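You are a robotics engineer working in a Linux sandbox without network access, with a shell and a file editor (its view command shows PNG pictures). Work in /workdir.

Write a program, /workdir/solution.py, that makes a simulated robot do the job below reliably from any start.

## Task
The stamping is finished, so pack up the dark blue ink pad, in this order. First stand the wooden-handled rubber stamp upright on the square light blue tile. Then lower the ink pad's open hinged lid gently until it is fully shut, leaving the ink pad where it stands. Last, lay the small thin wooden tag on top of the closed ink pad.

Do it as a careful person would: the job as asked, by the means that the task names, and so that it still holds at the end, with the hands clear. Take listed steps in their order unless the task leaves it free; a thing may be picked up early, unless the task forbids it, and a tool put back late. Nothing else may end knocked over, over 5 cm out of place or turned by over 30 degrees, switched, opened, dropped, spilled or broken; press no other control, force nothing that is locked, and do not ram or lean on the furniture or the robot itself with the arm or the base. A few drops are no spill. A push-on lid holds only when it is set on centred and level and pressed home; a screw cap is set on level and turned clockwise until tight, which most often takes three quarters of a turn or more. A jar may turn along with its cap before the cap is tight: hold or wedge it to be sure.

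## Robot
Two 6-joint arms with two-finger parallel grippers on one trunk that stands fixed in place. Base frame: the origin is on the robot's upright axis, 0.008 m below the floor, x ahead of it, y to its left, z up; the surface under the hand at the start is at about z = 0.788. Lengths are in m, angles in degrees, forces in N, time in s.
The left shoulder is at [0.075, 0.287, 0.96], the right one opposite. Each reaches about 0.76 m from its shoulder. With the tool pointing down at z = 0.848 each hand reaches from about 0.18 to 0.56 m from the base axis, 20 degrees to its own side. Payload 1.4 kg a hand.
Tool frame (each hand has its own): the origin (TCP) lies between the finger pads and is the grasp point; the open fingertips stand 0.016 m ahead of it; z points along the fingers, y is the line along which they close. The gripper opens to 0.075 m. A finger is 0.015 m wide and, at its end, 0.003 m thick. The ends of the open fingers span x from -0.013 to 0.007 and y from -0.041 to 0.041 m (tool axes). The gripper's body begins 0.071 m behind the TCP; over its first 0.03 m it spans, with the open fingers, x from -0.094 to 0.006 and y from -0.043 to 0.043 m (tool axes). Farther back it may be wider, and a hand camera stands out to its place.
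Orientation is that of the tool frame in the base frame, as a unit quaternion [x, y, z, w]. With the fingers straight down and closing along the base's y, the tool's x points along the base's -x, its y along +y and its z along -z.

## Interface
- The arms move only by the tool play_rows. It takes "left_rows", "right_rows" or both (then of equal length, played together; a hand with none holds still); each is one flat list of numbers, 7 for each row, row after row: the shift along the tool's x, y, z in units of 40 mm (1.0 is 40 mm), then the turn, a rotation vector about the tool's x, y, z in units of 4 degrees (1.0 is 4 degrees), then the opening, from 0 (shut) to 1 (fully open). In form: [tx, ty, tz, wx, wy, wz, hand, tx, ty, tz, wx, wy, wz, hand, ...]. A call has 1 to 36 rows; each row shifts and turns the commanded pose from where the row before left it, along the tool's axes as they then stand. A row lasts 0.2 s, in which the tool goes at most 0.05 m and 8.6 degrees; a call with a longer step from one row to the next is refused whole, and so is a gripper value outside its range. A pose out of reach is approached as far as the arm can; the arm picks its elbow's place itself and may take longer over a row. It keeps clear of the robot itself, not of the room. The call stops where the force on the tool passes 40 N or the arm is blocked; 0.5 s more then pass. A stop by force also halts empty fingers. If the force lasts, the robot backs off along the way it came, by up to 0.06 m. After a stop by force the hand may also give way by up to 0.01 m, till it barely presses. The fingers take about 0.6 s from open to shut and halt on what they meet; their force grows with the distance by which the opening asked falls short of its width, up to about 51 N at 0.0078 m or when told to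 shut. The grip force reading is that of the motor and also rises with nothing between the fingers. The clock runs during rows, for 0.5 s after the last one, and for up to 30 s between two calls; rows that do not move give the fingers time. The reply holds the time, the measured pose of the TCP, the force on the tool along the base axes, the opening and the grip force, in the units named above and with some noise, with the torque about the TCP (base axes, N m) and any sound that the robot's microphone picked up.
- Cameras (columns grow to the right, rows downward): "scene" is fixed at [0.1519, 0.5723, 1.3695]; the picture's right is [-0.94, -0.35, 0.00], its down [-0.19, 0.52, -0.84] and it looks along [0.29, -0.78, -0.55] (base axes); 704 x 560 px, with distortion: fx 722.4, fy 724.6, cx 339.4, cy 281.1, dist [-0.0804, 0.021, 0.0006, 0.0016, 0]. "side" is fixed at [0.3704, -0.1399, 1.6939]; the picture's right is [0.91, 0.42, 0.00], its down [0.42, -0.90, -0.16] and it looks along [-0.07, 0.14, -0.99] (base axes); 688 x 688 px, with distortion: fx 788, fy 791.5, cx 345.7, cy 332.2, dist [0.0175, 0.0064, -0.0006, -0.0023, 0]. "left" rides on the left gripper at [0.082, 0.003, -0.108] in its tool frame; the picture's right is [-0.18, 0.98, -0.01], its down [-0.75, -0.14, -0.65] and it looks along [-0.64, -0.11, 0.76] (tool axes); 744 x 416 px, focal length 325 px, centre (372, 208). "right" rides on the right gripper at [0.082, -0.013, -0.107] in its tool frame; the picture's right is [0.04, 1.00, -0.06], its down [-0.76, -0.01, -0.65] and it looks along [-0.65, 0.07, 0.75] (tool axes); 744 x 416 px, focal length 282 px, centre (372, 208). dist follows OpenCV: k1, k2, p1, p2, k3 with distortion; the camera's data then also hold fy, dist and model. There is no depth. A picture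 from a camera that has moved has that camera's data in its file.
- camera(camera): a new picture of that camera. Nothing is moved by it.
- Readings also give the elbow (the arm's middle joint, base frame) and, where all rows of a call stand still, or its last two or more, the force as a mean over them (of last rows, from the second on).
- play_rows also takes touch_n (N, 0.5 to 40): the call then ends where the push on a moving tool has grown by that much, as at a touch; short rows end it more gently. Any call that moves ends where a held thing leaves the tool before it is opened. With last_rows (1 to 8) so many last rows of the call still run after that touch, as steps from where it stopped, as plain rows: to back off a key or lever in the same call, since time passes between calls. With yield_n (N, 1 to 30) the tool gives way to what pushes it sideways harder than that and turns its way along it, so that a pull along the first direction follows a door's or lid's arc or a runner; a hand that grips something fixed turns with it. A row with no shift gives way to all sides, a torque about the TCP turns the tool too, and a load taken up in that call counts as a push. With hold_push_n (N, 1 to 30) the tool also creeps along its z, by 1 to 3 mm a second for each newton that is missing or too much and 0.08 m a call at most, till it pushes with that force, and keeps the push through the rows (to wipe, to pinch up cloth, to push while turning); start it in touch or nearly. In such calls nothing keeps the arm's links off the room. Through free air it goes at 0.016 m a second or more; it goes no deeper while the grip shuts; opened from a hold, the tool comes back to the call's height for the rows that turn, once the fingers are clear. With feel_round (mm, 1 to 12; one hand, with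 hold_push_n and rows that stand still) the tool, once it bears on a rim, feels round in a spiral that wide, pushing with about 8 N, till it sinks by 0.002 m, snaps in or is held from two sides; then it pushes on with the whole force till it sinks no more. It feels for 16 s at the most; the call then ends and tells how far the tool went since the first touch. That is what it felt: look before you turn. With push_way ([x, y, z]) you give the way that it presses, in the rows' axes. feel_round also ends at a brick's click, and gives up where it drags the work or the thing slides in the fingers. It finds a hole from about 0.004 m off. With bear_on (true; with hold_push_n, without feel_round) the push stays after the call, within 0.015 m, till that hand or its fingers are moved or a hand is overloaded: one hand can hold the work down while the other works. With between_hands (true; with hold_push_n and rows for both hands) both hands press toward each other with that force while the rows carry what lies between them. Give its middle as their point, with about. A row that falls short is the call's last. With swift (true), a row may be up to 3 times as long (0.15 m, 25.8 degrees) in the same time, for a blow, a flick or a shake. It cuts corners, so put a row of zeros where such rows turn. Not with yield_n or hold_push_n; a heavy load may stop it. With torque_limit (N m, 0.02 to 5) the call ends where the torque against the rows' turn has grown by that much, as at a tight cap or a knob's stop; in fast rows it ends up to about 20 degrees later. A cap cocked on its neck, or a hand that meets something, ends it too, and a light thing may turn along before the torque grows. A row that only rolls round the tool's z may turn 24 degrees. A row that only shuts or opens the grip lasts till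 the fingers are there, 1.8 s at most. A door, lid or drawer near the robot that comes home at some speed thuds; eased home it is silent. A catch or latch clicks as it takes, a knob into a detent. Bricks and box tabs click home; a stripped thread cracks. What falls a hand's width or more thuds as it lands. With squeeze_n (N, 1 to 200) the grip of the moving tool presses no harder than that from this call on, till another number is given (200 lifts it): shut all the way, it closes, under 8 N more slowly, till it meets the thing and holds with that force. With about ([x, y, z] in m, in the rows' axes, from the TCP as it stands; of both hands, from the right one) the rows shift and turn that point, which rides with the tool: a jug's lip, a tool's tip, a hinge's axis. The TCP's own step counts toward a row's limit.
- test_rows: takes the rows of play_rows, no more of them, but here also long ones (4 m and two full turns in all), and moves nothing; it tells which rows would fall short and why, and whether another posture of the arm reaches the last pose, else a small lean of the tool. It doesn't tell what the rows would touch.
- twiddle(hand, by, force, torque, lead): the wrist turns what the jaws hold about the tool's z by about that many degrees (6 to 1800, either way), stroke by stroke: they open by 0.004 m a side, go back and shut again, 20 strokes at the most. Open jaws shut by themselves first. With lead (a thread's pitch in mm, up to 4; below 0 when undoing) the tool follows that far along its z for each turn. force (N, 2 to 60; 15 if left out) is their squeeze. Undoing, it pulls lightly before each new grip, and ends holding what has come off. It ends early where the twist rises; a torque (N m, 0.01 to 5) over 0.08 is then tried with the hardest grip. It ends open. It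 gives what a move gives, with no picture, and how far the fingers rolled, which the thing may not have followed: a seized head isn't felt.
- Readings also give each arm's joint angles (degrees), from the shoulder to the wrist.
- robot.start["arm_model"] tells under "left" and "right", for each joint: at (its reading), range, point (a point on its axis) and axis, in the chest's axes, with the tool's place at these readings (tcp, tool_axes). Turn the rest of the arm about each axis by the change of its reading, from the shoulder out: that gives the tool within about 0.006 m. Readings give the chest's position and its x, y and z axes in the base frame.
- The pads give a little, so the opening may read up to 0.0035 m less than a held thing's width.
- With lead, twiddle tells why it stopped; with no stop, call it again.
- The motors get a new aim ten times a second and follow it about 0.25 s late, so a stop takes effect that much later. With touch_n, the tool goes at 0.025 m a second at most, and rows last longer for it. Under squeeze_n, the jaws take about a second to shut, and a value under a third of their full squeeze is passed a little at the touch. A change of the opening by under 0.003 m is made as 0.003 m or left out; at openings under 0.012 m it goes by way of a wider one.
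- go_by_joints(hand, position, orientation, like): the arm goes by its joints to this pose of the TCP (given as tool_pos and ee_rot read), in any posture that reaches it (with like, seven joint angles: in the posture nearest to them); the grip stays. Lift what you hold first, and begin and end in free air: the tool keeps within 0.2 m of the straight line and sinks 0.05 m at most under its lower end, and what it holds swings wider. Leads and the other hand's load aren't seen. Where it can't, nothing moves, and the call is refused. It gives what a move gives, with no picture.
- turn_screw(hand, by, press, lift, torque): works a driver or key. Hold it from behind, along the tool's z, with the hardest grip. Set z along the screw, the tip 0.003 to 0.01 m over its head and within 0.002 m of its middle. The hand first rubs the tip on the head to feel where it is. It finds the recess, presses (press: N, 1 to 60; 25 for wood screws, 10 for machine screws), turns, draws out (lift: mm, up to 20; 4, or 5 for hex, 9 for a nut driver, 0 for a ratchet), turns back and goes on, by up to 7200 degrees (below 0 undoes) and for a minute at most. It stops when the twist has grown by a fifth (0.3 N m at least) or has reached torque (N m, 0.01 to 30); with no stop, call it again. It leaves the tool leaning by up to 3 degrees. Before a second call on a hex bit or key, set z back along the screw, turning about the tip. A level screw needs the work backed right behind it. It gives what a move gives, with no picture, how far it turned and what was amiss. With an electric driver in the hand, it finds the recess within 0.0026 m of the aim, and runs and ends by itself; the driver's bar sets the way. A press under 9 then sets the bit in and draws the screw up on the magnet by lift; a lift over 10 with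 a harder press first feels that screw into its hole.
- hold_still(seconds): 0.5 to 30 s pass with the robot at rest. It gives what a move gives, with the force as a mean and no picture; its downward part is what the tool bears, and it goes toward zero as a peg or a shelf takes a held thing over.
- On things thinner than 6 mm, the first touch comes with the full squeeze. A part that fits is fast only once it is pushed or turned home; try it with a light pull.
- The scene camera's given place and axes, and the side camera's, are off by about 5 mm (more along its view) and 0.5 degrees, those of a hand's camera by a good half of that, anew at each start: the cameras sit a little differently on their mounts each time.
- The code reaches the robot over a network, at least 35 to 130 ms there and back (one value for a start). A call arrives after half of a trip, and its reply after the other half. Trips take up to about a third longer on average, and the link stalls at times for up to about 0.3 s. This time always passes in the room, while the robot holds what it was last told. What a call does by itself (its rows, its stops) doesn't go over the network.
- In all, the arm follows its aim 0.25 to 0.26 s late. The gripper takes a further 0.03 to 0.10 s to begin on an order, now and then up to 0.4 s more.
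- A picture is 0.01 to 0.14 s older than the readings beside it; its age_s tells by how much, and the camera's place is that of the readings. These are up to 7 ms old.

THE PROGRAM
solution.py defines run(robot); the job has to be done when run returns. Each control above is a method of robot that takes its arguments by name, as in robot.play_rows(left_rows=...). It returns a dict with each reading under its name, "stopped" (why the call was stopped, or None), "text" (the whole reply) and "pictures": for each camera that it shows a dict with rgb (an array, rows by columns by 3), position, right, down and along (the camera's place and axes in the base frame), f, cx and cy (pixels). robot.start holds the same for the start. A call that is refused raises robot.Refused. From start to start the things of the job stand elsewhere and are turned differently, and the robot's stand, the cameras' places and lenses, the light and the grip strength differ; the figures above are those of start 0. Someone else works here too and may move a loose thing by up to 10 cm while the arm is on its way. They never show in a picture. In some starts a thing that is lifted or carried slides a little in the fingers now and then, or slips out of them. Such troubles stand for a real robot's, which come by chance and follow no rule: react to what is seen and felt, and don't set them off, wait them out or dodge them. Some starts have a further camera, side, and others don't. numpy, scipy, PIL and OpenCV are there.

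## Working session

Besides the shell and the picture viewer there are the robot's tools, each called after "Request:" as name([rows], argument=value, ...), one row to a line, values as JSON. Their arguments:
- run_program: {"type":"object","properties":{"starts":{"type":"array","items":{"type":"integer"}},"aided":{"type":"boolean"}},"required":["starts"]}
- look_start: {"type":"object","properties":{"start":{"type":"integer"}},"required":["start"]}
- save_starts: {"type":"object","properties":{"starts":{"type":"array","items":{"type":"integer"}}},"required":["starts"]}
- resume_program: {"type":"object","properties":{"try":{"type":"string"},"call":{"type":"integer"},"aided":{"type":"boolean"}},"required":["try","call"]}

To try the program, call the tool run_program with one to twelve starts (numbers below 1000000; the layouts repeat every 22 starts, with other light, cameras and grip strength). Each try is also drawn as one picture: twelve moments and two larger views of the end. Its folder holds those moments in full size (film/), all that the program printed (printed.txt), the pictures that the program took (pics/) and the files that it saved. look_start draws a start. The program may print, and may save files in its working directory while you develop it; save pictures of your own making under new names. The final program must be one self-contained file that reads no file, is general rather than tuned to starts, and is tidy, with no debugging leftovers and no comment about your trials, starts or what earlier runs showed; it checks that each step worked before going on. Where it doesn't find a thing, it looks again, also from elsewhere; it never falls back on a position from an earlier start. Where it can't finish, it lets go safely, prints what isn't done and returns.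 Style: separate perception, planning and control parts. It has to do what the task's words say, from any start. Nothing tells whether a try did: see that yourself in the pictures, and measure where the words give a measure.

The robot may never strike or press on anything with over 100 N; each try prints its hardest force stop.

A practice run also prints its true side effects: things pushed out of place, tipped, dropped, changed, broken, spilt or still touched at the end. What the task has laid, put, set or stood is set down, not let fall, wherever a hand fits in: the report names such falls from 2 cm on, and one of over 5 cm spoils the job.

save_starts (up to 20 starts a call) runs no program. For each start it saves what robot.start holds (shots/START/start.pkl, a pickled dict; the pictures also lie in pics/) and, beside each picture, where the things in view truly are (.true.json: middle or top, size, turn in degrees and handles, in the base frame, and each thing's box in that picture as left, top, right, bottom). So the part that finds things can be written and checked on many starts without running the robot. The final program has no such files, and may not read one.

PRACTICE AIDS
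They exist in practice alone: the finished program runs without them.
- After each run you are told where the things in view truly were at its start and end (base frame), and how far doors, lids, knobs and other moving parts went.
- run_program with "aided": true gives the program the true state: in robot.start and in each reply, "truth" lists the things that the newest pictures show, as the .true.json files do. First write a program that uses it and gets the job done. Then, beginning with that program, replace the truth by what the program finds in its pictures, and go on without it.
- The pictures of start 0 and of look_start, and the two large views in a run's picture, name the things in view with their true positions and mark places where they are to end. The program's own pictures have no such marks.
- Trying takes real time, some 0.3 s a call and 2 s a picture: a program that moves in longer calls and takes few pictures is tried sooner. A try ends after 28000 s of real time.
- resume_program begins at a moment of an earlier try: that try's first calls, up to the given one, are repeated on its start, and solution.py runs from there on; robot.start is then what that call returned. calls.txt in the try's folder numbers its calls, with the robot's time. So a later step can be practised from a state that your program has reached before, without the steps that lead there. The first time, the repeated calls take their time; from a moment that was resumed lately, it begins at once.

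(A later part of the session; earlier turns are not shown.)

Request:
run_program(starts=[19,63,52,56,28,44], aided=true)

```text
start 19: the program ran to its end; ended at 273 s after 157 calls; force stops 0; side effects: none; picture: runs/039_start19/film.png
truly, at the start (base frame, m): rubber stamp middle [0.732, -0.079, 0.833], turned -97.0 degrees; drip tile middle [0.541, 0.008, 0.788], turned -10.0 degrees; ink pad lid middle [0.751, -0.081, 0.829], turned to 95.4 degrees (shut 0.0, open 180.0); wooden tag middle [0.714, 0.06, 0.786], turned -33.0 degrees; ink pad middle [0.706, -0.076, 0.792], turned -97.0 degrees
truly, at the end (base frame, m): rubber stamp middle [0.538, 0.008, 0.825], turned -99.0 degrees; drip tile middle [0.541, 0.008, 0.788], turned -10.0 degrees; ink pad lid middle [0.709, -0.076, 0.798], turned to -0.0 degrees (shut 0.0, open 180.0); wooden tag middle [0.717, -0.079, 0.802], turned 31.0 degrees; ink pad middle [0.709, -0.076, 0.792], turned -97.0 degrees; button middle [0.72, -0.275, 0.786], turned -7.0 degrees; tall jute-wrapped can middle [0.814, 0.042, 0.842], turned -155.0 degrees; button middle [0.709, -0.355, 0.786], turned 123.0 degrees; button middle [0.769, -0.281, 0.786], turned 37.0 degrees; button middle [0.811, -0.287, 0.786], turned -127.0 degrees
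truly, parts that move: ink pad lid turns from 0 (shut) to 180 (open) degrees: 95.4 at the start, -0 to 95.5 on the way, -0 at the end; glue gun trigger turns from 0 (shut) to 24 (open) degrees: -0 at the start, -0 to -0 on the way, -0 at the end
The stamp stands on the tile, the ink pad is shut and the tag lies on it.

start 63: the program ran to its end; ended at 381 s after 224 calls; force stops 0; side effects: none; picture: runs/039_start63/film.png
truly, at the start (base frame, m): rubber stamp middle [0.732, -0.079, 0.833], turned -97.0 degrees; drip tile middle [0.541, 0.008, 0.788], turned -10.0 degrees; ink pad lid middle [0.751, -0.081, 0.829], turned to 95.4 degrees (shut 0.0, open 180.0); wooden tag middle [0.714, 0.06, 0.786], turned -33.0 degrees; ink pad middle [0.706, -0.076, 0.792], turned -97.0 degrees
truly, at the end (base frame, m): rubber stamp middle [0.541, 0.008, 0.825], turned -175.0 degrees; drip tile middle [0.541, 0.008, 0.788], turned -10.0 degrees; ink pad lid middle [0.708, -0.076, 0.798], turned to 0.0 degrees (shut 0.0, open 180.0); wooden tag middle [0.721, -0.078, 0.802], turned 46.0 degrees; ink pad middle [0.708, -0.076, 0.792], turned -97.0 degrees; button middle [0.72, -0.275, 0.786], turned -7.0 degrees; tall jute-wrapped can middle [0.814, 0.042, 0.842], turned -155.0 degrees; button middle [0.709, -0.355, 0.786], turned 123.0 degrees; button middle [0.769, -0.281, 0.786], turned 37.0 degrees
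truly, parts that move: ink pad lid turns from 0 (shut) to 180 (open) degrees: 95.4 at the start, -0 to 96 on the way, 0 at the end; glue gun trigger turns from 0 (shut) to 24 (open) degrees: -0 at the start, -0 to -0 on the way, -0 at the end; loaded hot glue stick slides from 0 (shut) to 46 (open) mm: 0 at the start, 0 to 0 on the way, 0 at the end
Setback: a move was cut short: stopped in row 6 (right hand): the held thing left the tool; the commanded pose is now the measured one
Setback: the stamp is no longer where it was
The stamp stands on the tile, the ink pad is shut and the tag lies on it.

start 52: the program ran to its end; ended at 206 s after 124 calls; force stops 1, the hardest at 40 N; side effects: none; picture: runs/039_start52/film.png
truly, at the start (base frame, m): rubber stamp middle [0.722, 0.09, 0.83], turned -83.0 degrees; drip tile middle [0.545, -0.032, 0.785], turned -170.0 degrees; ink pad lid middle [0.738, 0.092, 0.827], turned to 90.7 degrees (shut 0.0, open 180.0); wooden tag middle [0.527, 0.12, 0.784], turned 113.0 degrees; ink pad middle [0.696, 0.087, 0.789], turned -83.0 degrees
truly, at the end (base frame, m): rubber stamp middle [0.541, -0.031, 0.822], turned -81.0 degrees; drip tile middle [0.545, -0.032, 0.785], turned -170.0 degrees; ink pad lid middle [0.696, 0.087, 0.795], turned to -0.0 degrees (shut 0.0, open 180.0); wooden tag middle [0.689, 0.087, 0.799], turned 142.0 degrees; ink pad middle [0.696, 0.087, 0.789], turned -83.0 degrees; button middle [0.773, -0.124, 0.784], turned 113.0 degrees; crayon middle [0.746, -0.282, 0.786], turned -101.0 degrees; tall jute-wrapped can middle [0.781, 0.27, 0.839], turned -81.0 degrees; button middle [0.824, -0.138, 0.784], turned -94.0 degrees; button middle [0.829, -0.084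, 0.784], turned 60.0 degrees; button middle [0.844, -0.117, 0.784], turned -58.0 degrees; button middle [0.844, -0.197, 0.784], turned 146.0 degrees
truly, parts that move: ink pad lid turns from 0 (shut) to 180 (open) degrees: 90.7 at the start, -0 to 93.1 on the way, -0 at the end; glue gun trigger turns from 0 (shut) to 24 (open) degrees: -0 at the start, -0 to -0 on the way, -0 at the end
The stamp stands on the tile, the ink pad is shut and the tag lies on it.

start 56: the program ran to its end; ended at 270 s after 160 calls; force stops 0; side effects: none; picture: runs/039_start56/film.png
truly, at the start (base frame, m): rubber stamp middle [0.485, -0.025, 0.826], turned -89.0 degrees; drip tile middle [0.279, -0.049, 0.781], turned 32.0 degrees; ink pad lid middle [0.501, -0.025, 0.823], turned to 90.7 degrees (shut 0.0, open 180.0); wooden tag middle [0.44, 0.11, 0.78], turned 130.0 degrees; ink pad middle [0.458, -0.026, 0.785], turned -89.0 degrees; button middle [0.504, -0.248, 0.78], turned -1.0 degrees; button middle [0.553, -0.226, 0.78], turned -14.0 degrees; crayon middle [0.487, -0.368, 0.782], turned -119.0 degrees; button middle [0.587, -0.205, 0.78], turned -80.0 degrees; tall jute-wrapped can middle [0.624, 0.149, 0.832], turned -115.0 degrees; button middle [0.566, -0.282, 0.78], turned 13.0 degrees; button middle [0.543, -0.337, 0.78], turned 101.0 degrees; wide blue brush middle [0.446, 0.439, 0.784], turned -121.0 degrees
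truly, at the end (base frame, m): rubber stamp middle [0.278, -0.044, 0.819], turned -161.0 degrees; drip tile middle [0.279, -0.049, 0.781], turned 32.0 degrees; ink pad lid middle [0.463, -0.025, 0.792], turned to -0.0 degrees (shut 0.0, open 180.0); wooden tag middle [0.478, -0.024, 0.795], turned 92.0 degrees; ink pad middle [0.463, -0.025, 0.785], turned -89.0 degrees; button middle [0.504, -0.248, 0.78], turned -1.0 degrees; button middle [0.553, -0.226, 0.78], turned -14.0 degrees; button middle [0.587, -0.205, 0.78], turned -80.0 degrees; tall jute-wrapped can middle [0.624, 0.149, 0.832], turned -115.0 degrees; button middle [0.566, -0.282, 0.78], turned 13.0 degrees; crayon middle [0.487, -0.368, 0.782], turned -119.0 degrees; button middle [0.543, -0.337, 0.78], turned 101.0 degrees; wide blue brush middle [0.446, 0.439, 0.784], turned -121.0 degrees; red paint pot middle [0.649, 0.316, 0.801], turned -72.0 degrees; hot glue gun middle [0.655, -0.362, 0.83], turned 112.0 degrees; short jute-wrapped can middle [0.699, 0.094, 0.812], turned -140.0 degrees
truly, parts that move: ink pad lid turns from 0 (shut) to 180 (open) degrees: 90.7 at the start, -0 to 90.7 on the way, -0 at the end; glue gun trigger turns from 0 (shut) to 24 (open) degrees: -0 at the start, -0 to -0 on the way, -0 at the end
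Setback: a move was cut short: stopped in row 7 (left hand): the held thing left the tool; the commanded pose is now the measured one
The stamp stands on the tile, the ink pad is shut and the tag lies on it.

start 28: the program ran to its end; ended at 217 s after 134 calls; force stops 0; side effects: none; picture: runs/039_start28/film.png
truly, at the start (base frame, m): rubber stamp middle [0.672, -0.067, 0.831], turned -92.0 degrees; drip tile middle [0.574, -0.191, 0.785], turned -108.0 degrees; ink pad lid middle [0.687, -0.068, 0.827], turned to 90.7 degrees (shut 0.0, open 180.0); wooden tag middle [0.504, 0.102, 0.784], turned -53.0 degrees; ink pad middle [0.645, -0.067, 0.789], turned -92.0 degrees
truly, at the end (base frame, m): rubber stamp middle [0.569, -0.195, 0.823], turned -94.0 degrees; drip tile middle [0.574, -0.191, 0.785], turned -108.0 degrees; ink pad lid middle [0.646, -0.067, 0.796], turned to 0.0 degrees (shut 0.0, open 180.0); wooden tag middle [0.656, -0.066, 0.8], turned -57.0 degrees; ink pad middle [0.646, -0.067, 0.789], turned -92.0 degrees; button middle [0.697, -0.23, 0.784], turned 11.0 degrees; button middle [0.694, -0.281, 0.784], turned 57.0 degrees; button middle [0.721, -0.196, 0.784], turned -86.0 degrees
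truly, parts that move: ink pad lid turns from 0 (shut) to 180 (open) degrees: 90.7 at the start, -0 to 90.7 on the way, 0 at the end; glue gun trigger turns from 0 (shut) to 24 (open) degrees: -0 at the start, -0 to -0 on the way, -0 at the end; loaded hot glue stick slides from 0 (shut) to 46 (open) mm: 0 at the start, 0 to 0 on the way, 0 at the end
The stamp stands on the tile, the ink pad is shut and the tag lies on it.

start 44: the program ran to its end; ended at 208 s after 123 calls; force stops 0; side effects: none; picture: runs/039_start44/film.png
truly, at the start (base frame, m): rubber stamp middle [0.495, 0.007, 0.837], turned -83.0 degrees; drip tile middle [0.337, -0.086, 0.791], turned 54.0 degrees; ink pad lid middle [0.511, 0.009, 0.833], turned to 90.7 degrees (shut 0.0, open 180.0); wooden tag middle [0.335, 0.065, 0.79], turned 175.0 degrees; ink pad middle [0.469, 0.004, 0.795], turned -83.0 degrees; short jute-wrapped can middle [0.579, 0.104, 0.821], turned -88.0 degrees; button middle [0.536, -0.248, 0.79], turned 60.0 degrees; button middle [0.516, -0.287, 0.79], turned 161.0 degrees; button middle [0.582, -0.181, 0.79], turned -2.0 degrees; button middle [0.592, -0.254, 0.79], turned 33.0 degrees; button middle [0.63, -0.147, 0.79], turned -98.0 degrees
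truly, at the end (base frame, m): rubber stamp middle [0.333, -0.088, 0.829], turned -50.0 degrees; drip tile middle [0.337, -0.086, 0.791], turned 54.0 degrees; ink pad lid middle [0.469, 0.004, 0.802], turned to -0.0 degrees (shut 0.0, open 180.0); wooden tag middle [0.479, 0.005, 0.806], turned 97.0 degrees; ink pad middle [0.469, 0.004, 0.795], turned -83.0 degrees; short jute-wrapped can middle [0.579, 0.104, 0.821], turned -88.0 degrees; button middle [0.536, -0.248, 0.79], turned 60.0 degrees; button middle [0.516, -0.287, 0.79], turned 161.0 degrees; button middle [0.582, -0.181, 0.79], turned -2.0 degrees; button middle [0.592, -0.254, 0.79], turned 33.0 degrees; button middle [0.63, -0.147, 0.79], turned -98.0 degrees; tall jute-wrapped can middle [0.675, 0.161, 0.843], turned -31.0 degrees; red paint pot middle [0.624, 0.321, 0.811], turned -25.0 degrees; crayon middle [0.547, -0.399, 0.792], turned -111.0 degrees; wide blue brush middle [0.469, 0.487, 0.795], turned -96.0 degrees; thin red brush middle [0.52, 0.453, 0.792], turned -84.0 degrees
truly, parts that move: ink pad lid turns from 0 (shut) to 180 (open) degrees: 90.7 at the start, -0 to 93.3 on the way, -0 at the end; glue gun trigger turns from 0 (shut) to 24 (open) degrees: -0 at the start, -0 to -0 on the way, -0 at the end; loaded hot glue stick slides from 0 (shut) to 46 (open) mm: 0 at the start, 0 to 0 on the way, 0 at the end
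The stamp stands on the tile, the ink pad is shut and the tag lies on it.
```

```bash
cd /workdir && python3 s2.py 039_start63 1 | sed -n 3,8p | cut -c1-1100; python3 s2.py 039_start52 2 shut_lid | grep -B6 -A4 "click" | cut -c1-330; python3 s2.py 039_start56 1 lay_tag | cut -c1-900
```

```text
==== stand_stamp transfer stamp 0.59 (right [-3.  0.  55.9] tilt 66 hd -2->-6 [541.7 5.8 790. ] 0 room 19 68) look[-1.2 -2. -3.1] refit stamp ([0.7 -0.1 0.  0.  0.  -0.2] s0.99 c0.79 lid 0.0) refit stamp ([-0.2 0.  0.  0.  0.  -0.3] s0.99 c0.72 lid 0.0) {stamp [.733 -0.078 .833] (-97.0 0) lid 95.5} <#31  0.0 stopped in row 6 (right hand): the held thing left the tool; the commanded pose is now the measured one> SETBACK a move was cut short: stopped in row 6 (right hand): the held thing left the tool; the commanded pose is now the measured one 
==== survey {stamp [.612 -0.06 .798] (-89.0 90) lid 96.0} look[-3.6 -1.3 -0.7] variants [97:0.95+0.73 0:0.70+0.63 97:0.95+0.73 None] refit ink pad ([-0.2 -0.1 0.  0.  0.  -0. ] s0.95 c0.73 lid 96.5) refit tile ([-0.1 -0.2 0.  0.  0.  -0.1] s0.97 c0.61 lid 0.0) refit stamp None search stamp ([647.5 -61.5 797.3] [181.6 0.  90.  0. ] s0.89 c0.67 size 0.990) refit tag ([-0.1 0.1 0.  0.  0.  -0. ] s1.00 c0.69 lid 0.0) 
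==== stand_stamp transfer stamp 1.01 (right [-5.5 0.  55.7] tilt 45 hd 2->-85 [541.6 5.6 790. ] 0.04 room 77 19) refit stamp None SETBACK the stamp is no longer where it was 
==== survey {stamp [.541 -0.095 .798] (-89.0 90)} look[-4.3 0.4 -0.8] look[2.9 -0.2 1.5] variants [97:0.99+0.83 None 97:0.99+0.83 None] refit ink pad ([-0. -0. 0. 0. 0. -0.] s0.99 c0.83 lid 96.5) refit tile ([0.  -0.1 0.  0.  0.  0.2] s0.97 c0.61 lid 0.0) refit stamp None search stamp ([574.6 -96.3 797.3] [181.7 0.  90.  0. ] s0.92 c0.78 size 0.980) refit tag ([-0. -0. 0. 0. 0. 0.] s1.00 c0.69 lid 0.0) 
==== stand_stamp transfer stamp 1.05 (right [-5.5 0.  55.1] tilt 45 hd 2->-85 [541.7 5.5 790. ] 0 room 105 19) refit stamp ([0.9 0.4 0.  -0.  0.  -0.3] s0.89 c0.80 lid 0.0) refit stamp ([-0.8 -0.1 1.  0.3 0.2 0.8] s0.93 c0.70 lid 0.0) {stamp [.541 -0.096 .798] (-87.0 90)} {stamp [.541 .01 .832] (-176.0 5)} look[0.2 -0.4 -3.9] variants [0:1.00+0.76 0:1.00+0.76 0:0.92+0.75] refit stamp ([-1.5 10.3 1.4 6.6 0.7 0. ] s1.00 c0.76 lid 0.0) refit tile ([-1.5 1.4 0.  0.  0.  -0. ] s0.87 c0.44 lid 0.0) variants [0:0.99+0.76 0:1.00+0.76 0:1.00+0.76] refit stamp ([-0.  -0.  0.5 0.1 -0.1 0.3] s1.00 c0.76 lid 0.0) {stamp [.541 .008 .825] (-175.0 1)} {stamp [.541 .008 .825] (-175.0 0)} 
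==== survey variants [96:1.00+0.81 None 96:1.00+0.81 None] refit ink pad ([0.1 0.  0.  0.  0.  -0. ] s1.00 c0.81 lid 96.4) refit tile ([1.7 -1.1 0.  0.  0.  -0.2] s0.98 c0.68 lid 0.0) refit stamp ([1.2 -1.3 0.  0.  0.  -0.2] s0.95 c0.77 lid 0.0) refit tag ([0. 0. 0. 0. 0. 0.] s1.00 c0.69 lid 0.0) 
t 128.2 #75 r 17 [259.7 -431.2 1019.9] F [0.9 -0.1 0.3] gap 75.0 miss [-0.3 -1.2 0.1 -0.3 -0. 0. ] 
t 130.9 #76 l 11 [653.7 89.4 924.7] F [9.7 -4.3 1.4] gap 0.0 miss [-0.5 -0.5 -1.3 0.2 0.2 0. ] look left (298 288 0.06) True [-0.5 -0.1 0.5 0. 0.2 -0.1] 
t 133.4 #78 l 5 [654.5 90.1 883.1] F [2.8 -1.4 1.5] gap 0.0 miss [0.3 0.1 1.9 -0.1 -0.4 -0. ] look left (288 282 0.06) True [0.2 -0.9 0.7 -0. -0. -0.1] 
t 136.2 #80 l 7 [652.8 89.3 849.2] F [7.4 -4.2 1. ] gap 0.0 miss [-1.4 -0.7 -2. 0.2 0. -0.1] look left (338 330 0.08) True [0.5 0.9 -0.8 0. 0. 0.1] refit ink pad ([0. -0. 0. 0. 0. -0.] s0.94 c0.84 lid 4.2) 
t 140.5 #83 l 15 [667.9 84.5 816.4] F [0.3 -0.6 2.2] gap 0.0 miss [0.3 -0.9 1.3 -0.2 -0.2 -0.2] 
t 141.9 #84 l 4 [668.8 83.8 814.8] F [2.8 -0.9 3.1] gap 0.0 2 {lid 2.6} 
t 143.3 #85 l 4 [668.2 85.4 813.9] F [6.1 -2.1 0.2] gap 0.0 heard: click stopped in row 4 (left hand): the force on the tool passed its limit at 40 N (the readings are from after the stop); the commanded pose is now the mea 
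t 147.4 #87 l 14 [647.8 92.4 855.9] F [7.7 -2. -0.7] gap 0.0 miss [0.3 0.2 -2.4 -0. 0. -0.1] {lid -0.0}
039_start56 
==== lay_tag transfer tag 0.17 (left [-1.1 0.  17.4] tilt 20 hd -51->-89 [448.8 -23.3 795.1] 0 room 91 44) refit tag ([-0.6 0.4 0.  0.  0.  0.6] s1.00 c0.80 lid 0.0) refit tag ([-0.2 0.3 0.  0.  0.  0.1] s1.00 c0.68 lid 0.0) <#108  19.7 stopped in row 7 (left hand): the held thing left the tool; the commanded pose is now the measured one> SETBACK a move was cut short: stopped in row 7 (left hand): the held thing left the tool; the commanded pose is now the measured one 
==== lay_tag transfer tag 0.31 (left [5.9 -0.  17. ] tilt 10 hd -60->-89 [449.  -23.2 795.1] 0 room 68 21) refit tag ([-0.5 -0.1 0.  0.  -0.  -1.6] s0.97 c0.59 lid 0.0) refit tag ([-0.1 0.  0.  -0.  0.  0. ] s0.97 c0.56 lid 0.0) variants [0:1.00+0.73 0:1.00+0.73 0:1.00+0.73] refit tag ([0.  0.6 1.  -2.  -2.3 0.6] s1.00 c0.73 lid 0.0) variants [1:1.00+0.71 None 17:0.87+0.63 None] refit ink pad ([-0.2 -0.  0.  0.  0.  -0.1] s1.00 c0.71 lid 0.9) variants [0:1.00+0.76 0:1.00+0.76 0:1.00+0.76] refit tag ([0.  0.1 0.2 -0.2 0.1 0. ] s1.00 c0.76 lid 0.0)
```

```bash
cd /workdir && ls && ls src && cat build.py && cat b.sh && wc -l src/*.py
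```

```text
b.sh
build.py
dv.py
e1.py
e10.py
e2.py
e3.py
e4.py
e5.py
e6.py
e7.py
e8.py
e9.py
ed.py
fits.pkl
fits2.pkl
lib.py
lib32.py
lib33.py
lib34.py
lib35.py
lib36.py
lib37.py
lib38.py
lib39.py
mont.py
o1.txt
o2.txt
pic.py
pics
rp.py
runs
s2.py
sh.sh
shots
sn
snap.py
solution.py
src
src_bak1
src_bak2
start0
t1.py
t10.py
t11.py
t12.py
t13.py
t14.py
t15.py
t16.py
t17.py
t18.py
t19.py
t2.py
t20.py
t21.py
t22.py
t23.py
t24.py
t25.py
t3.py
t4.py
t5.py
t6.py
t7.py
t8.py
t9.py
t_e.py
t_f.py
t_fing.py
t_fit.py
t_j.py
t_reg.py
t_shape.py
tl.py
tr.py
v
zoom.py
p0_geom.py
p0b_chain.py
p0c_dbg.py
p1_view.py
p2_shapes.py
p2b_find.py
p3_hand.py
p4_scene.py
p5_plan.py
p6_lid.py
p7_arm.py
p8_job.py
import glob,sys,re
def source(pat='p*',dbg=True):
    parts=[open(f).read().rstrip()+'\n' for f in sorted(glob.glob(f'/workdir/src/{pat}.py'))]
    s='\n\n'.join(parts)
    if not dbg: s=''.join(l for l in s.splitlines(True) if '#DBG' not in l)
    return s
if __name__=='__main__':
    open('/workdir/lib.py','w').write(source())
    a=sys.argv[1:]
    if a and a[0]=='final': open('/workdir/solution.py','w').write(source(dbg=False))
    elif a: open('/workdir/solution.py','w').write(source()+''.join('\n\n'+open(f).read() for f in a))
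#!/bin/bash
cd /workdir; python3 build.py; cp lib.py solution.py; python3 -c "import lib"
   94 src/p0_geom.py
  156 src/p0b_chain.py
   24 src/p0c_dbg.py
  205 src/p1_view.py
  336 src/p2_shapes.py
  106 src/p2b_find.py
   85 src/p3_hand.py
  141 src/p4_scene.py
  230 src/p5_plan.py
  161 src/p6_lid.py
  189 src/p7_arm.py
  318 src/p8_job.py
 2045 total
```

```bash
cd /workdir && python3 build.py final && wc -l solution.py && sed -n 1,520p solution.py
```

```text
2004 solution.py
from collections import Counter
from contextlib import suppress
from dataclasses import dataclass
from itertools import product

import cv2
import numpy as np
from scipy.ndimage import gaussian_filter, gaussian_filter1d, maximum_filter1d
from scipy.spatial import ConvexHull, cKDTree
from scipy.spatial.transform import Rotation

# =============================================================================
# Geometry
# =============================================================================

UP = np.array([0.0, 0.0, 1.0])
HANDS = ("left", "right")


def unit(v):
    return v / np.maximum(np.linalg.norm(v, axis=-1, keepdims=True), 1e-12)


def turn(rotvec):
    """Rotation matrix of a rotation vector in radians."""
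    return cv2.Rodrigues(np.asarray(rotvec, float))[0]


def turn_of(matrix):
    return Rotation.from_matrix(matrix).as_rotvec()


def about(axis, degrees):
    return turn(np.eye(3)["xyz".index(axis)] * np.radians(degrees))


def wrap(degrees, period=360.0):
    return (degrees + period / 2) % period - period / 2


def ramp(x, zero, one):
    return np.clip((x - zero) / (one - zero), 0, 1)


def heading(v):
    return float(np.degrees(np.arctan2(v[1], v[0])))


class Pose:
    """A rigid frame: origin p and axes as the columns of R."""

    def __init__(self, p=(0, 0, 0), R=None):
        self.p = np.array(p, float)
        self.R = np.eye(3) if R is None else np.array(R, float)

    def __matmul__(self, other):
        if isinstance(other, Pose):
            return Pose(self.p + self.R @ other.p, self.R @ other.R)
        return np.asarray(other, float) @ self.R.T + self.p

    def inv(self):
        return Pose(-self.R.T @ self.p, self.R.T)

    def shifted(self, by):
        return Pose(self.p + by, self.R)

    def nudged(self, six):
        """Shifted by six[:3] and turned about its own origin by six[3:]."""
        return Pose(self.p + six[:3], turn(six[3:6]) @ self.R)

    def minus(self, other):
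        return np.r_[self.p - other.p, turn_of(self.R @ other.R.T)]


def between(first, last, step=0.03, degrees=7.0):
    """Poses in even steps along the straight way from first (left out) to last."""
    six = last.minus(first)
    count = int(np.ceil(max(np.linalg.norm(six[:3]) / step, np.degrees(np.linalg.norm(six[3:])) / degrees, 1)))
    return [first.nudged(six * k / count) for k in range(1, count + 1)]


def aimed(yaw, tilt, roll=0.0):
    """Tool axes: fingers down, leant by tilt toward the heading yaw, then rolled about themselves."""
    return about("z", yaw) @ about("y", 180 - tilt) @ about("z", roll)


def robust_fit(misfit, x, scale, trust=1.0, rounds=6):
    """Gauss-Newton steps that discount misfits beyond scale; x counts in units of its prior doubt."""
    for _ in range(rounds):
        r = misfit(x)
        slope = np.column_stack([(misfit(x + e * 1e-3) - r) / 1e-3 for e in np.eye(len(x))])
        weighted = slope.T * (trust / (scale ** 2 + r ** 2))
        x = x - np.linalg.solve(weighted @ slope + np.eye(len(x)), weighted @ r + x)
    return x


def cross(a, b):
    return np.array([a[1] * b[2] - a[2] * b[1], a[2] * b[0] - a[0] * b[2], a[0] * b[1] - a[1] * b[0]])


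def angle_about(axis, a, b):
    """Signed angle that turns a onto b, both seen along the axis."""
    return np.arctan2(axis @ cross(a, b), a @ b - (a @ axis) * (b @ axis))


class Chain:
    """One arm: a yaw joint, three parallel pitch joints, then a wrist of two crossing axes."""

    USED = [0, 1, 3, 4, 5, 6]

    def __init__(self, model, chest):
        self.at = np.radians(model["at"])[self.USED]
        self.range = np.radians(model["range"])[self.USED]
        self.points = chest @ np.array(model["point"])[self.USED]
        self.axes = unit(np.array(model["axis"])[self.USED] @ chest.R.T)
        self.tool = chest @ Pose(model["tcp"], Rotation.from_matrix(np.transpose(model["tool_axes"])).as_matrix())
        self.wrist = self.points[5] + self.axes[5] * ((self.points[4] - self.points[5]) @ self.axes[5])
        self.upper, self.fore = np.diff(self.points[1:4], axis=0)
        self.bones = np.linalg.norm([self.upper, self.fore], axis=1)
        self.straight = self.at[2] - angle_about(self.axes[1], self.upper, self.fore)

    def motions(self, angles):
        total, each = Pose(), []
        for point, axis, change in zip(self.points, self.axes, angles - self.at):
            R = turn(axis * change)
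            total = total @ Pose(point - R @ point, R)
            each.append(total)
        return each

    def forward(self, angles):
        return self.motions(angles)[-1] @ self.tool

    def skeleton(self, angles):
        """Shoulder, elbow, first wrist joint and wrist centre."""
        m = self.motions(angles)
        return np.array([m[1] @ self.points[1], m[2] @ self.points[2], m[3] @ self.points[3], m[5] @ self.wrist])

    def inverse(self, pose):
        """Joint angles for a tool pose, and the length by which the arm could still stretch."""
        yaw_axis, pitch, _, _, bend, roll = self.axes
        motion = pose @ self.tool.inv()
        wrist = motion @ self.wrist - self.points[0]
        yaw = angle_about(yaw_axis, self.wrist - self.points[0], wrist)
        back = turn(-yaw * yaw_axis)
        pointing = back @ motion.R @ roll
        sideways = np.arcsin(np.clip(pitch @ pointing, -1, 1)) - np.arcsin(pitch @ roll)
        sideways *= np.sign(pitch @ cross(bend, roll))
        tilt = angle_about(pitch, roll, pointing)
        spin = angle_about(roll, bend, turn(-sideways * bend) @ turn(-tilt * pitch) @ back @ motion.R @ bend)
        span = back @ wrist + self.points[0] + turn(tilt * pitch) @ (self.points[3] - self.wrist) - self.points[1]
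        stretch = self.bones.sum() - np.linalg.norm(span)
        elbow, ahead = self.triangle(stretch)
        elbow += self.straight - self.at[2]
        shoulder = angle_about(pitch, self.upper, span) - ahead
        return self.at + [yaw, shoulder, elbow, tilt - shoulder - elbow, sideways, spin], stretch

    def triangle(self, stretch):
        """The elbow's bend and the angle from the upper arm to the wrist, with this stretch left."""
        a, b = self.bones
        elbow = np.arccos(np.clip(((a + b - stretch) ** 2 - a * a - b * b) / (2 * a * b), -1, 1))
        return elbow, np.arctan2(b * np.sin(elbow), a + b * np.cos(elbow))

    def stretch_at(self, bend):
        a, b = self.bones
        return a + b - np.sqrt(a * a + b * b + 2 * a * b * np.cos(bend))

    def stretch(self, angles):
        return self.stretch_at(angles[2] - self.straight)

    def restretched(self, angles, stretch):
        """The angles with the wrist drawn along its line to the shoulder till this stretch is left."""
        elbow, ahead = np.subtract(self.triangle(stretch), self.triangle(self.stretch(angles)))
        return angles + [0, -ahead, elbow, ahead - elbow, 0, 0]

    def outward(self, angles):
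        """The direction from the shoulder to the wrist."""
        yaw, shoulder = (angles - self.at)[:2]
        return turn(self.axes[0] * yaw) @ turn(self.axes[1] * (shoulder + self.triangle(self.stretch(angles))[1])) @ unit(self.upper)

    def torques(self, angles, point, force):
        """Joint torques with which a point of the hand pushes with this force."""
        return np.array([(m.R @ axis) @ cross(point - m @ on_axis, force)
                         for m, axis, on_axis in zip(self.motions(angles), self.axes, self.points)])

    def within(self, angles):
        """The angles kept off the joints' ends and off the stretched elbow."""
        if self.stretch(angles) < 0.0006:
            angles = self.restretched(angles, 0.0006)
        return np.clip(angles, self.range[:, 0] + 0.005, self.range[:, 1] - 0.005)

    def room(self, angles):
        """Room to the nearest joint limit as a length: a degree counts as 1.5 mm."""
        return np.degrees(np.minimum(angles - self.range[:, 0], self.range[:, 1] - angles).min()) * 0.0015


class ReadingError:
    """Kalman filter for where the tool truly is: joint offsets, a tool shift, a nudge in the room and a drift.

    The arm's joints make the nudge, and so it fades where a nearly straight elbow would need more than its play for it.
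    """

    JOINTS, TOOL, NUDGE, DRIFT = slice(0, 6), slice(6, 9), slice(9, 15), slice(15, 21)
    ELBOW_PLAY = np.radians([-8, 8])

    def __init__(self, chain):
        self.chain = chain
        self.x = np.zeros(21)
        self.spread = np.diag(np.r_[np.radians((0.7, 0.5, 0.7, 3, 3, 3)), np.repeat((0.002, 0.01, 0.012, 0.001, 0.002), 3)] ** 2)
        self.wrist = chain.tool.inv() @ chain.wrist
        self.last = chain.at

    def outward_shift(self, angles, pose, x):
        nudge = x[self.NUDGE]
        return (nudge[:3] + cross(nudge[3:], pose.R @ self.wrist)) @ self.chain.outward(angles)

    def share(self, stretch, change):
        """How much of this change of the arm's stretch lies within the elbow's play."""
        ends = self.chain.stretch_at(np.maximum(self.chain.triangle(stretch)[0] + self.ELBOW_PLAY, 0))
        return np.clip((np.clip(stretch + change, *ends) - stretch) / change, 0, 1) if abs(change) > 1e-6 else 1.0

    def true(self, angles, x=None):
        x = self.x if x is None else x
        angles = angles + x[self.JOINTS]
        pose = self.chain.forward(angles) @ Pose(x[self.TOOL])
        share = self.share(self.chain.stretch(angles), -self.outward_shift(angles, pose, x))
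        return pose.nudged(x[self.NUDGE] * share + x[self.DRIFT])

    def angles(self, pose):
        """Joint readings at which the tool truly has this pose, and the room left to the arm's limits (m)."""
        def solve(share):
            return self.chain.inverse(pose.nudged(-self.x[self.NUDGE] * share - self.x[self.DRIFT]) @ Pose(-self.x[self.TOOL]))

        angles, read = solve(1.0)
        shift = self.outward_shift(angles, pose, self.x)
        stretch, share = read - shift, self.share(read - shift, shift)
        if share < 0.999:
            angles, read = solve(share)
        angles = angles - self.x[self.JOINTS]
        return angles, min(stretch, read + 0.003, self.chain.room(angles))

    def learn(self, angles, seen, noise):
        """Take in a seen pose of the tool, whose covariance is noise."""
        moved = min(1.0, 0.3 + np.abs(angles - self.last).max() / 0.3)
        self.spread[self.DRIFT, self.DRIFT] += np.diag(np.repeat((0.0012, 0.003), 3) ** 2) * moved
        self.last = angles
        prior, noise = self.x, noise + np.diag(np.repeat((0.0004, 0.002), 3) ** 2)
        for _ in range(2):
            expected = self.true(angles)
            slope = np.column_stack([self.true(angles, self.x + e * 1e-4).minus(expected) / 1e-4 for e in np.eye(len(prior))])
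            gain = self.spread @ slope.T @ np.linalg.inv(slope @ self.spread @ slope.T + noise)
            self.x = prior + gain @ (seen.minus(expected) + slope @ (self.x - prior))
        self.spread -= gain @ slope @ self.spread




# =============================================================================
# Perception: cameras and the table top
# =============================================================================

WORK_AREA = np.array([(0.18, -0.48), (0.95, 0.48)])


class View:
    """One picture with its lens and the best known pose of its camera."""

    def __init__(self, name, picture):
        self.name = name
        self.rgb = np.ascontiguousarray(picture["rgb"], dtype=np.uint8)
        axes = np.column_stack([picture[k] for k in ("right", "down", "along")])
        self.given = Pose(picture["position"], Rotation.from_matrix(axes).as_matrix())
        self.pose = self.given
        self.pivot = self.given.p
        self.matches = None
        self.focal = np.array([picture["f"], picture.get("fy", picture["f"])], float)
        self.centre = np.array([picture["cx"], picture["cy"]], float) - 0.5
        self.dist = np.array(picture.get("dist", np.zeros(5)), float)
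        self.free = np.ones(self.rgb.shape[:2], np.uint8)
        self.smooth = cv2.GaussianBlur(self.rgb.astype(np.float32), (0, 0), 0.7)
        self.white = np.zeros(3, np.float32)

    def distort(self, n):
        if not self.dist.any():
            return n
        k1, k2, p1, p2, k3 = self.dist
        x, y = n[..., 0], n[..., 1]
        r2 = np.minimum(x * x + y * y, 1.0)
        radial = 1 + r2 * (k1 + r2 * (k2 + r2 * k3))
        return np.stack([x * radial + 2 * p1 * x * y + p2 * (r2 + 2 * x * x),
                         y * radial + p1 * (r2 + 2 * y * y) + 2 * p2 * x * y], -1)

    def project(self, points, pose=None):
        pose = pose or self.pose
        c = (np.asarray(points) - pose.p) @ pose.R
        n = c[..., :2] / np.maximum(c[..., 2:], 1e-4)
        return self.distort(n) * self.focal + self.centre

    def normalised(self, pixels):
        seen = (np.asarray(pixels, float) - self.centre) / self.focal
        n = seen
        for _ in range(5 if self.dist.any() else 0):
            n = n + seen - self.distort(n)
        return n

    def rays(self, pixels, pose=None):
        n = self.normalised(pixels)
        return unit(np.concatenate([n, np.ones_like(n[..., :1])], -1)) @ (pose or self.pose).R.T

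    def on_level(self, pixels, z, pose=None):
        """Where the pixels' rays meet the level plane at height z."""
        pose = pose or self.pose
        d = self.rays(pixels, pose)
        return pose.p + d * ((z - pose.p[2]) / np.minimum(d[..., 2:], -1e-3))

    def shows(self, pixels, margin=1, mask=None):
        """Which pixels lie in the picture and not on the robot, or else within the mask."""
        h, w = self.free.shape
        u, v = pixels[..., 0], pixels[..., 1]
        inside = (u >= margin) & (u <= w - 1 - margin) & (v >= margin) & (v <= h - 1 - margin)
        rows = np.clip(np.round(v), 0, h - 1).astype(int)
        cols = np.clip(np.round(u), 0, w - 1).astype(int)
        return inside & ((self.free if mask is None else mask)[rows, cols] > 0)

    def colours(self, pixels):
        at = np.clip(pixels, -1e4, 1e4).astype(np.float32)
        flat = at.reshape(at.shape[0], -1, 2)
        got = cv2.remap(self.smooth, flat, None, cv2.INTER_LINEAR, borderMode=cv2.BORDER_REPLICATE)
        return got.reshape(at.shape[:-1] + (3,))

    def balance(self, z):
        """Take the brighter half of what lies on the table's level as white."""
        pixels = self.project(level_grid(*WORK_AREA, z, 0.008)).reshape(-1, 2)
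        pixels = pixels[self.shows(pixels)]
        rgb = self.colours(pixels) if len(pixels) > 50 else self.smooth[::8, ::8].reshape(-1, 3)
        self.white = np.log(np.median(rgb[rgb.sum(1) >= np.median(rgb.sum(1))], 0) + 12)

    def tints(self, pixels):
        """How much bluer, greener and lighter than the table these pixels are."""
        red, green, blue = np.moveaxis(np.log(self.colours(pixels) + 12) - self.white, -1, 0)
        return blue - red, green - (red + blue) / 2, (red + green + blue) / 3


def level_grid(low, high, z, cell):
    x, y = np.meshgrid(np.arange(low[0], high[0], cell), np.arange(low[1], high[1], cell))
    return np.dstack([x, y, np.full_like(x, z)])


def grain(view, grid, blur):
    """The table's pattern as seen from above, free of shading, and where it is valid."""
    pixels = view.project(grid)
    rgb = view.colours(pixels)
    to_camera = view.pose.p - grid
    distance = np.linalg.norm(to_camera, axis=-1)
    footprint = distance ** 2 / np.maximum(to_camera[..., 2], 1e-3) / view.focal[0]
    valid = view.shows(pixels) & (footprint < 0.005) & (rgb[..., 2] < 1.3 * rgb[..., 0] + 8)
    valid = cv2.erode(valid.astype(np.uint8), np.ones((3, 3), np.uint8)).astype(np.float32)
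    grey = np.log(rgb.mean(-1) + 10)

    def mean(image, sigma):
        return cv2.GaussianBlur(image * valid, (0, 0), sigma) / (cv2.GaussianBlur(valid, (0, 0), sigma) + 1e-4)

    detail = mean(grey, blur) - mean(grey, 4 * blur)
    return detail / np.sqrt(mean(detail ** 2, 5 * blur) + 2e-5) * valid, valid


def known_grain(references, grid, blur):
    """The table's pattern from the first of the references that shows each spot."""
    pattern, covered = grain(references[0], grid, blur)
    for view in references[1:]:
        more, valid = grain(view, grid, blur)
        pattern, covered = pattern + more * (1 - covered), np.maximum(covered, valid)
    return pattern, covered


def peak_offset(left, middle, right):
    return 0.5 * (left - right) / np.minimum(left - 2 * middle + right, -1e-9)


def match_table(references, view, z, cell, search, span):
    """Spots of the table top and the pixels of the view that show them."""
    ahead = unit(view.pose.R[:2, 2]) * span * 0.6
    middle = view.pose.p[:2] + ahead if view.name in HANDS else view.on_level(view.centre, z)[:2]
    grid = level_grid(middle - span, middle + span, z, cell)
    known, known_valid = known_grain(references, grid, 1.1)
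    seen, seen_valid = grain(view, grid, 1.1)
    half, reach = 12, int(search / cell)
    box = (2 * half + 1,) * 2
    usable = (cv2.blur(seen_valid, box) > 0.85) & (cv2.blur(known_valid, box) > 0.6)
    stride = int(max(7, np.sqrt(usable.sum() / 350)))
    known = np.pad(known, reach)
    here, there = [], []
    for r in range(half, seen.shape[0] - half, stride):
        for c in range(half, seen.shape[1] - half, stride):
            if not usable[r, c]:
                continue
            window = known[r - half:r + half + 1 + 2 * reach, c - half:c + half + 1 + 2 * reach]
            score = cv2.matchTemplate(window, seen[r - half:r + half + 1, c - half:c + half + 1], cv2.TM_CCOEFF_NORMED)
            _, best, _, (i, j) = cv2.minMaxLoc(score)
            if 0.5 < best < 0.999 and 0 < i < 2 * reach and 0 < j < 2 * reach:
                shift = (i + peak_offset(*score[j, i - 1:i + 2]) - reach, j + peak_offset(*score[j - 1:j + 2, i]) - reach, 0)
                here.append(grid[r, c])
                there.append(grid[r, c] + np.array(shift) * cell)
    return np.reshape(there, (-1, 3)), view.project(np.reshape(here, (-1, 3)))


def agreeing(view, spots, pixels, tolerance):
    """The largest set of matches that one plane explains."""
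    if len(spots) < 10:
        return np.zeros(len(spots), bool)
    ideal = view.normalised(pixels) * view.focal
    _, mask = cv2.findHomography(spots[:, :2] * 1000, ideal, cv2.RANSAC, tolerance, maxIters=5000, confidence=0.999)
    return np.zeros(len(spots), bool) if mask is None else mask.ravel() > 0


def register(references, view, z, doubt):
    """Set view.pose so that the table's pattern lies as in the references; gives the matches or None."""
    guess = view.pose
    span = float(np.clip(0.12 + 0.9 * (guess.p[2] - z), 0.2, 0.36))
    doubts = np.repeat(doubt, 3)
    matches = None
    for cell, search, tolerance in ((0.002, 0.012 + 0.6 * doubt[1], 5.0), (0.0013, 0.012, 2.0), (0.001, 0.004, 1.2)):
        spots, pixels = match_table(references, view, z, cell, search, span)
        keep = agreeing(view, spots, pixels, tolerance)
        if keep.sum() < 12:
            matches = None
            continue

        def misfit(x):
            return (view.project(spots[keep], guess.nudged(x * doubts)) - pixels[keep]).ravel()

        x = robust_fit(misfit, view.pose.minus(guess) / doubts, 50.0, 2500.0, 3)
        x = robust_fit(misfit, x, tolerance / 2, 1.0, 3)
        view.pose = guess.nudged(x * doubts)
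        close = np.median(np.abs(misfit(x))) < np.interp(keep.sum(), (50, 150), (0.3, 0.6)) and keep.sum() >= 25 and np.abs(x).max() < 5
        matches = (spots[keep], pixels[keep]) if close else None
    if matches is None:
        view.pose = guess
    return matches


def level_world(reference, views, z):
    """Adjust the table's height and all cameras together; each view holds its matches and pivot."""
    everyone = [reference] + views
    doubts = np.concatenate([np.repeat((0.005, 0.06) if v.name in HANDS else (0.006, 0.009), 3) for v in everyone])
    frames = [Pose(v.pivot) for v in everyone]
    known = [reference.project(v.matches[0]) for v in views]

    def poses(x):
        return [f.nudged(x[6 * i:6 * i + 6]) @ f.inv() @ v.given for i, (v, f) in enumerate(zip(everyone, frames))]

    def misfit(x):
        first, *rest = poses(x[:-1] * doubts)
        return np.concatenate([(v.project(reference.on_level(pixels, z + x[-1] * 0.012, first), pose) - v.matches[1]).ravel()
                               for v, pose, pixels in zip(views, rest, known)])

    x = np.concatenate([(v.pose @ v.given.inv() @ f).minus(f) for v, f in zip(everyone, frames)]) / doubts
    x = robust_fit(misfit, robust_fit(misfit, np.r_[x, 0], 5.0, 100.0, 4), 0.5, 1.0, 4)
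    for v, pose in zip(everyone, poses(x[:-1] * doubts)):
        v.pose = pose
    return float(z + x[-1] * 0.012)


# =============================================================================
# Perception: shapes of the things and fitting them to outlines
# =============================================================================

BLUE, WOOD = 1, -1


class Solid:
    """A convex piece of a thing, in the frame of its link; one not of the thing's colour only hides its outline."""

    def __init__(self, points, link=0, coloured=True):
        hull = ConvexHull(points)
        self.points = np.asarray(points, float)[hull.vertices]
        self.faces = np.unique(hull.equations.round(6), axis=0)
        self.triangles = np.asarray(points, float)[hull.simplices]
        self.link, self.coloured = link, coloured

    def surface(self, spacing):
        """Its corners and points spread over its faces."""
        shares = np.array([(a, b, 16 - a - b) for a in range(17) for b in range(17 - a)]) / 16
        points = np.vstack([self.points, *(shares @ self.triangles)])
        first = np.unique(np.round(points / spacing).astype(int), axis=0, return_index=True)[1]
        return points[np.union1d(first, np.arange(len(self.points)))]

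    def entry(self, origin, directions, margin):
        """How far along each ray it enters the solid; inf where it misses."""
        slope = directions @ self.faces[:, :3].T
        gap = margin - (self.faces[:, :3] @ origin + self.faces[:, 3])
        t = gap / np.where(np.abs(slope) < 1e-9, 1e-9, slope)
        enter = np.where(slope < 0, t, -np.inf).max(1)
        leave = np.where(slope >= 0, t, np.inf).min(1)
        return np.where((enter < leave) & (leave > 0), enter, np.inf)


def ring(length, width, z, radius=0.0, x=0.0):
    """Corners of a level rectangle, rounded by radius."""
    arcs = np.radians(np.linspace(0, 90, 4 if radius else 1))
    return [(x + sx * (length / 2 - radius + radius * np.cos(a)), sy * (width / 2 - radius + radius * np.sin(a)), z)
            for sx in (-1, 1) for sy in (-1, 1) for a in arcs]


def slab(length, width, low, high):
    return Solid(ring(length, width, low) + ring(length, width, high))


def turned(profile):
    arcs = np.radians(np.arange(0, 360, 22.5))
    return Solid([(r * np.cos(a), r * np.sin(a), z) for r, z in profile for a in arcs])


class Thing:
    """A thing's state: foot x, y, z, yaw, two leans, size factor and lid angle (radians).

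    RESTING, PROPPED (on some edge) and HELD are how freely each of these may vary.
    BLOBS are the heights and the radius at which its colour shows.
    HOVER is how high it is carried over what lies beneath; SEAT is where another thing is set on it.
    """
```

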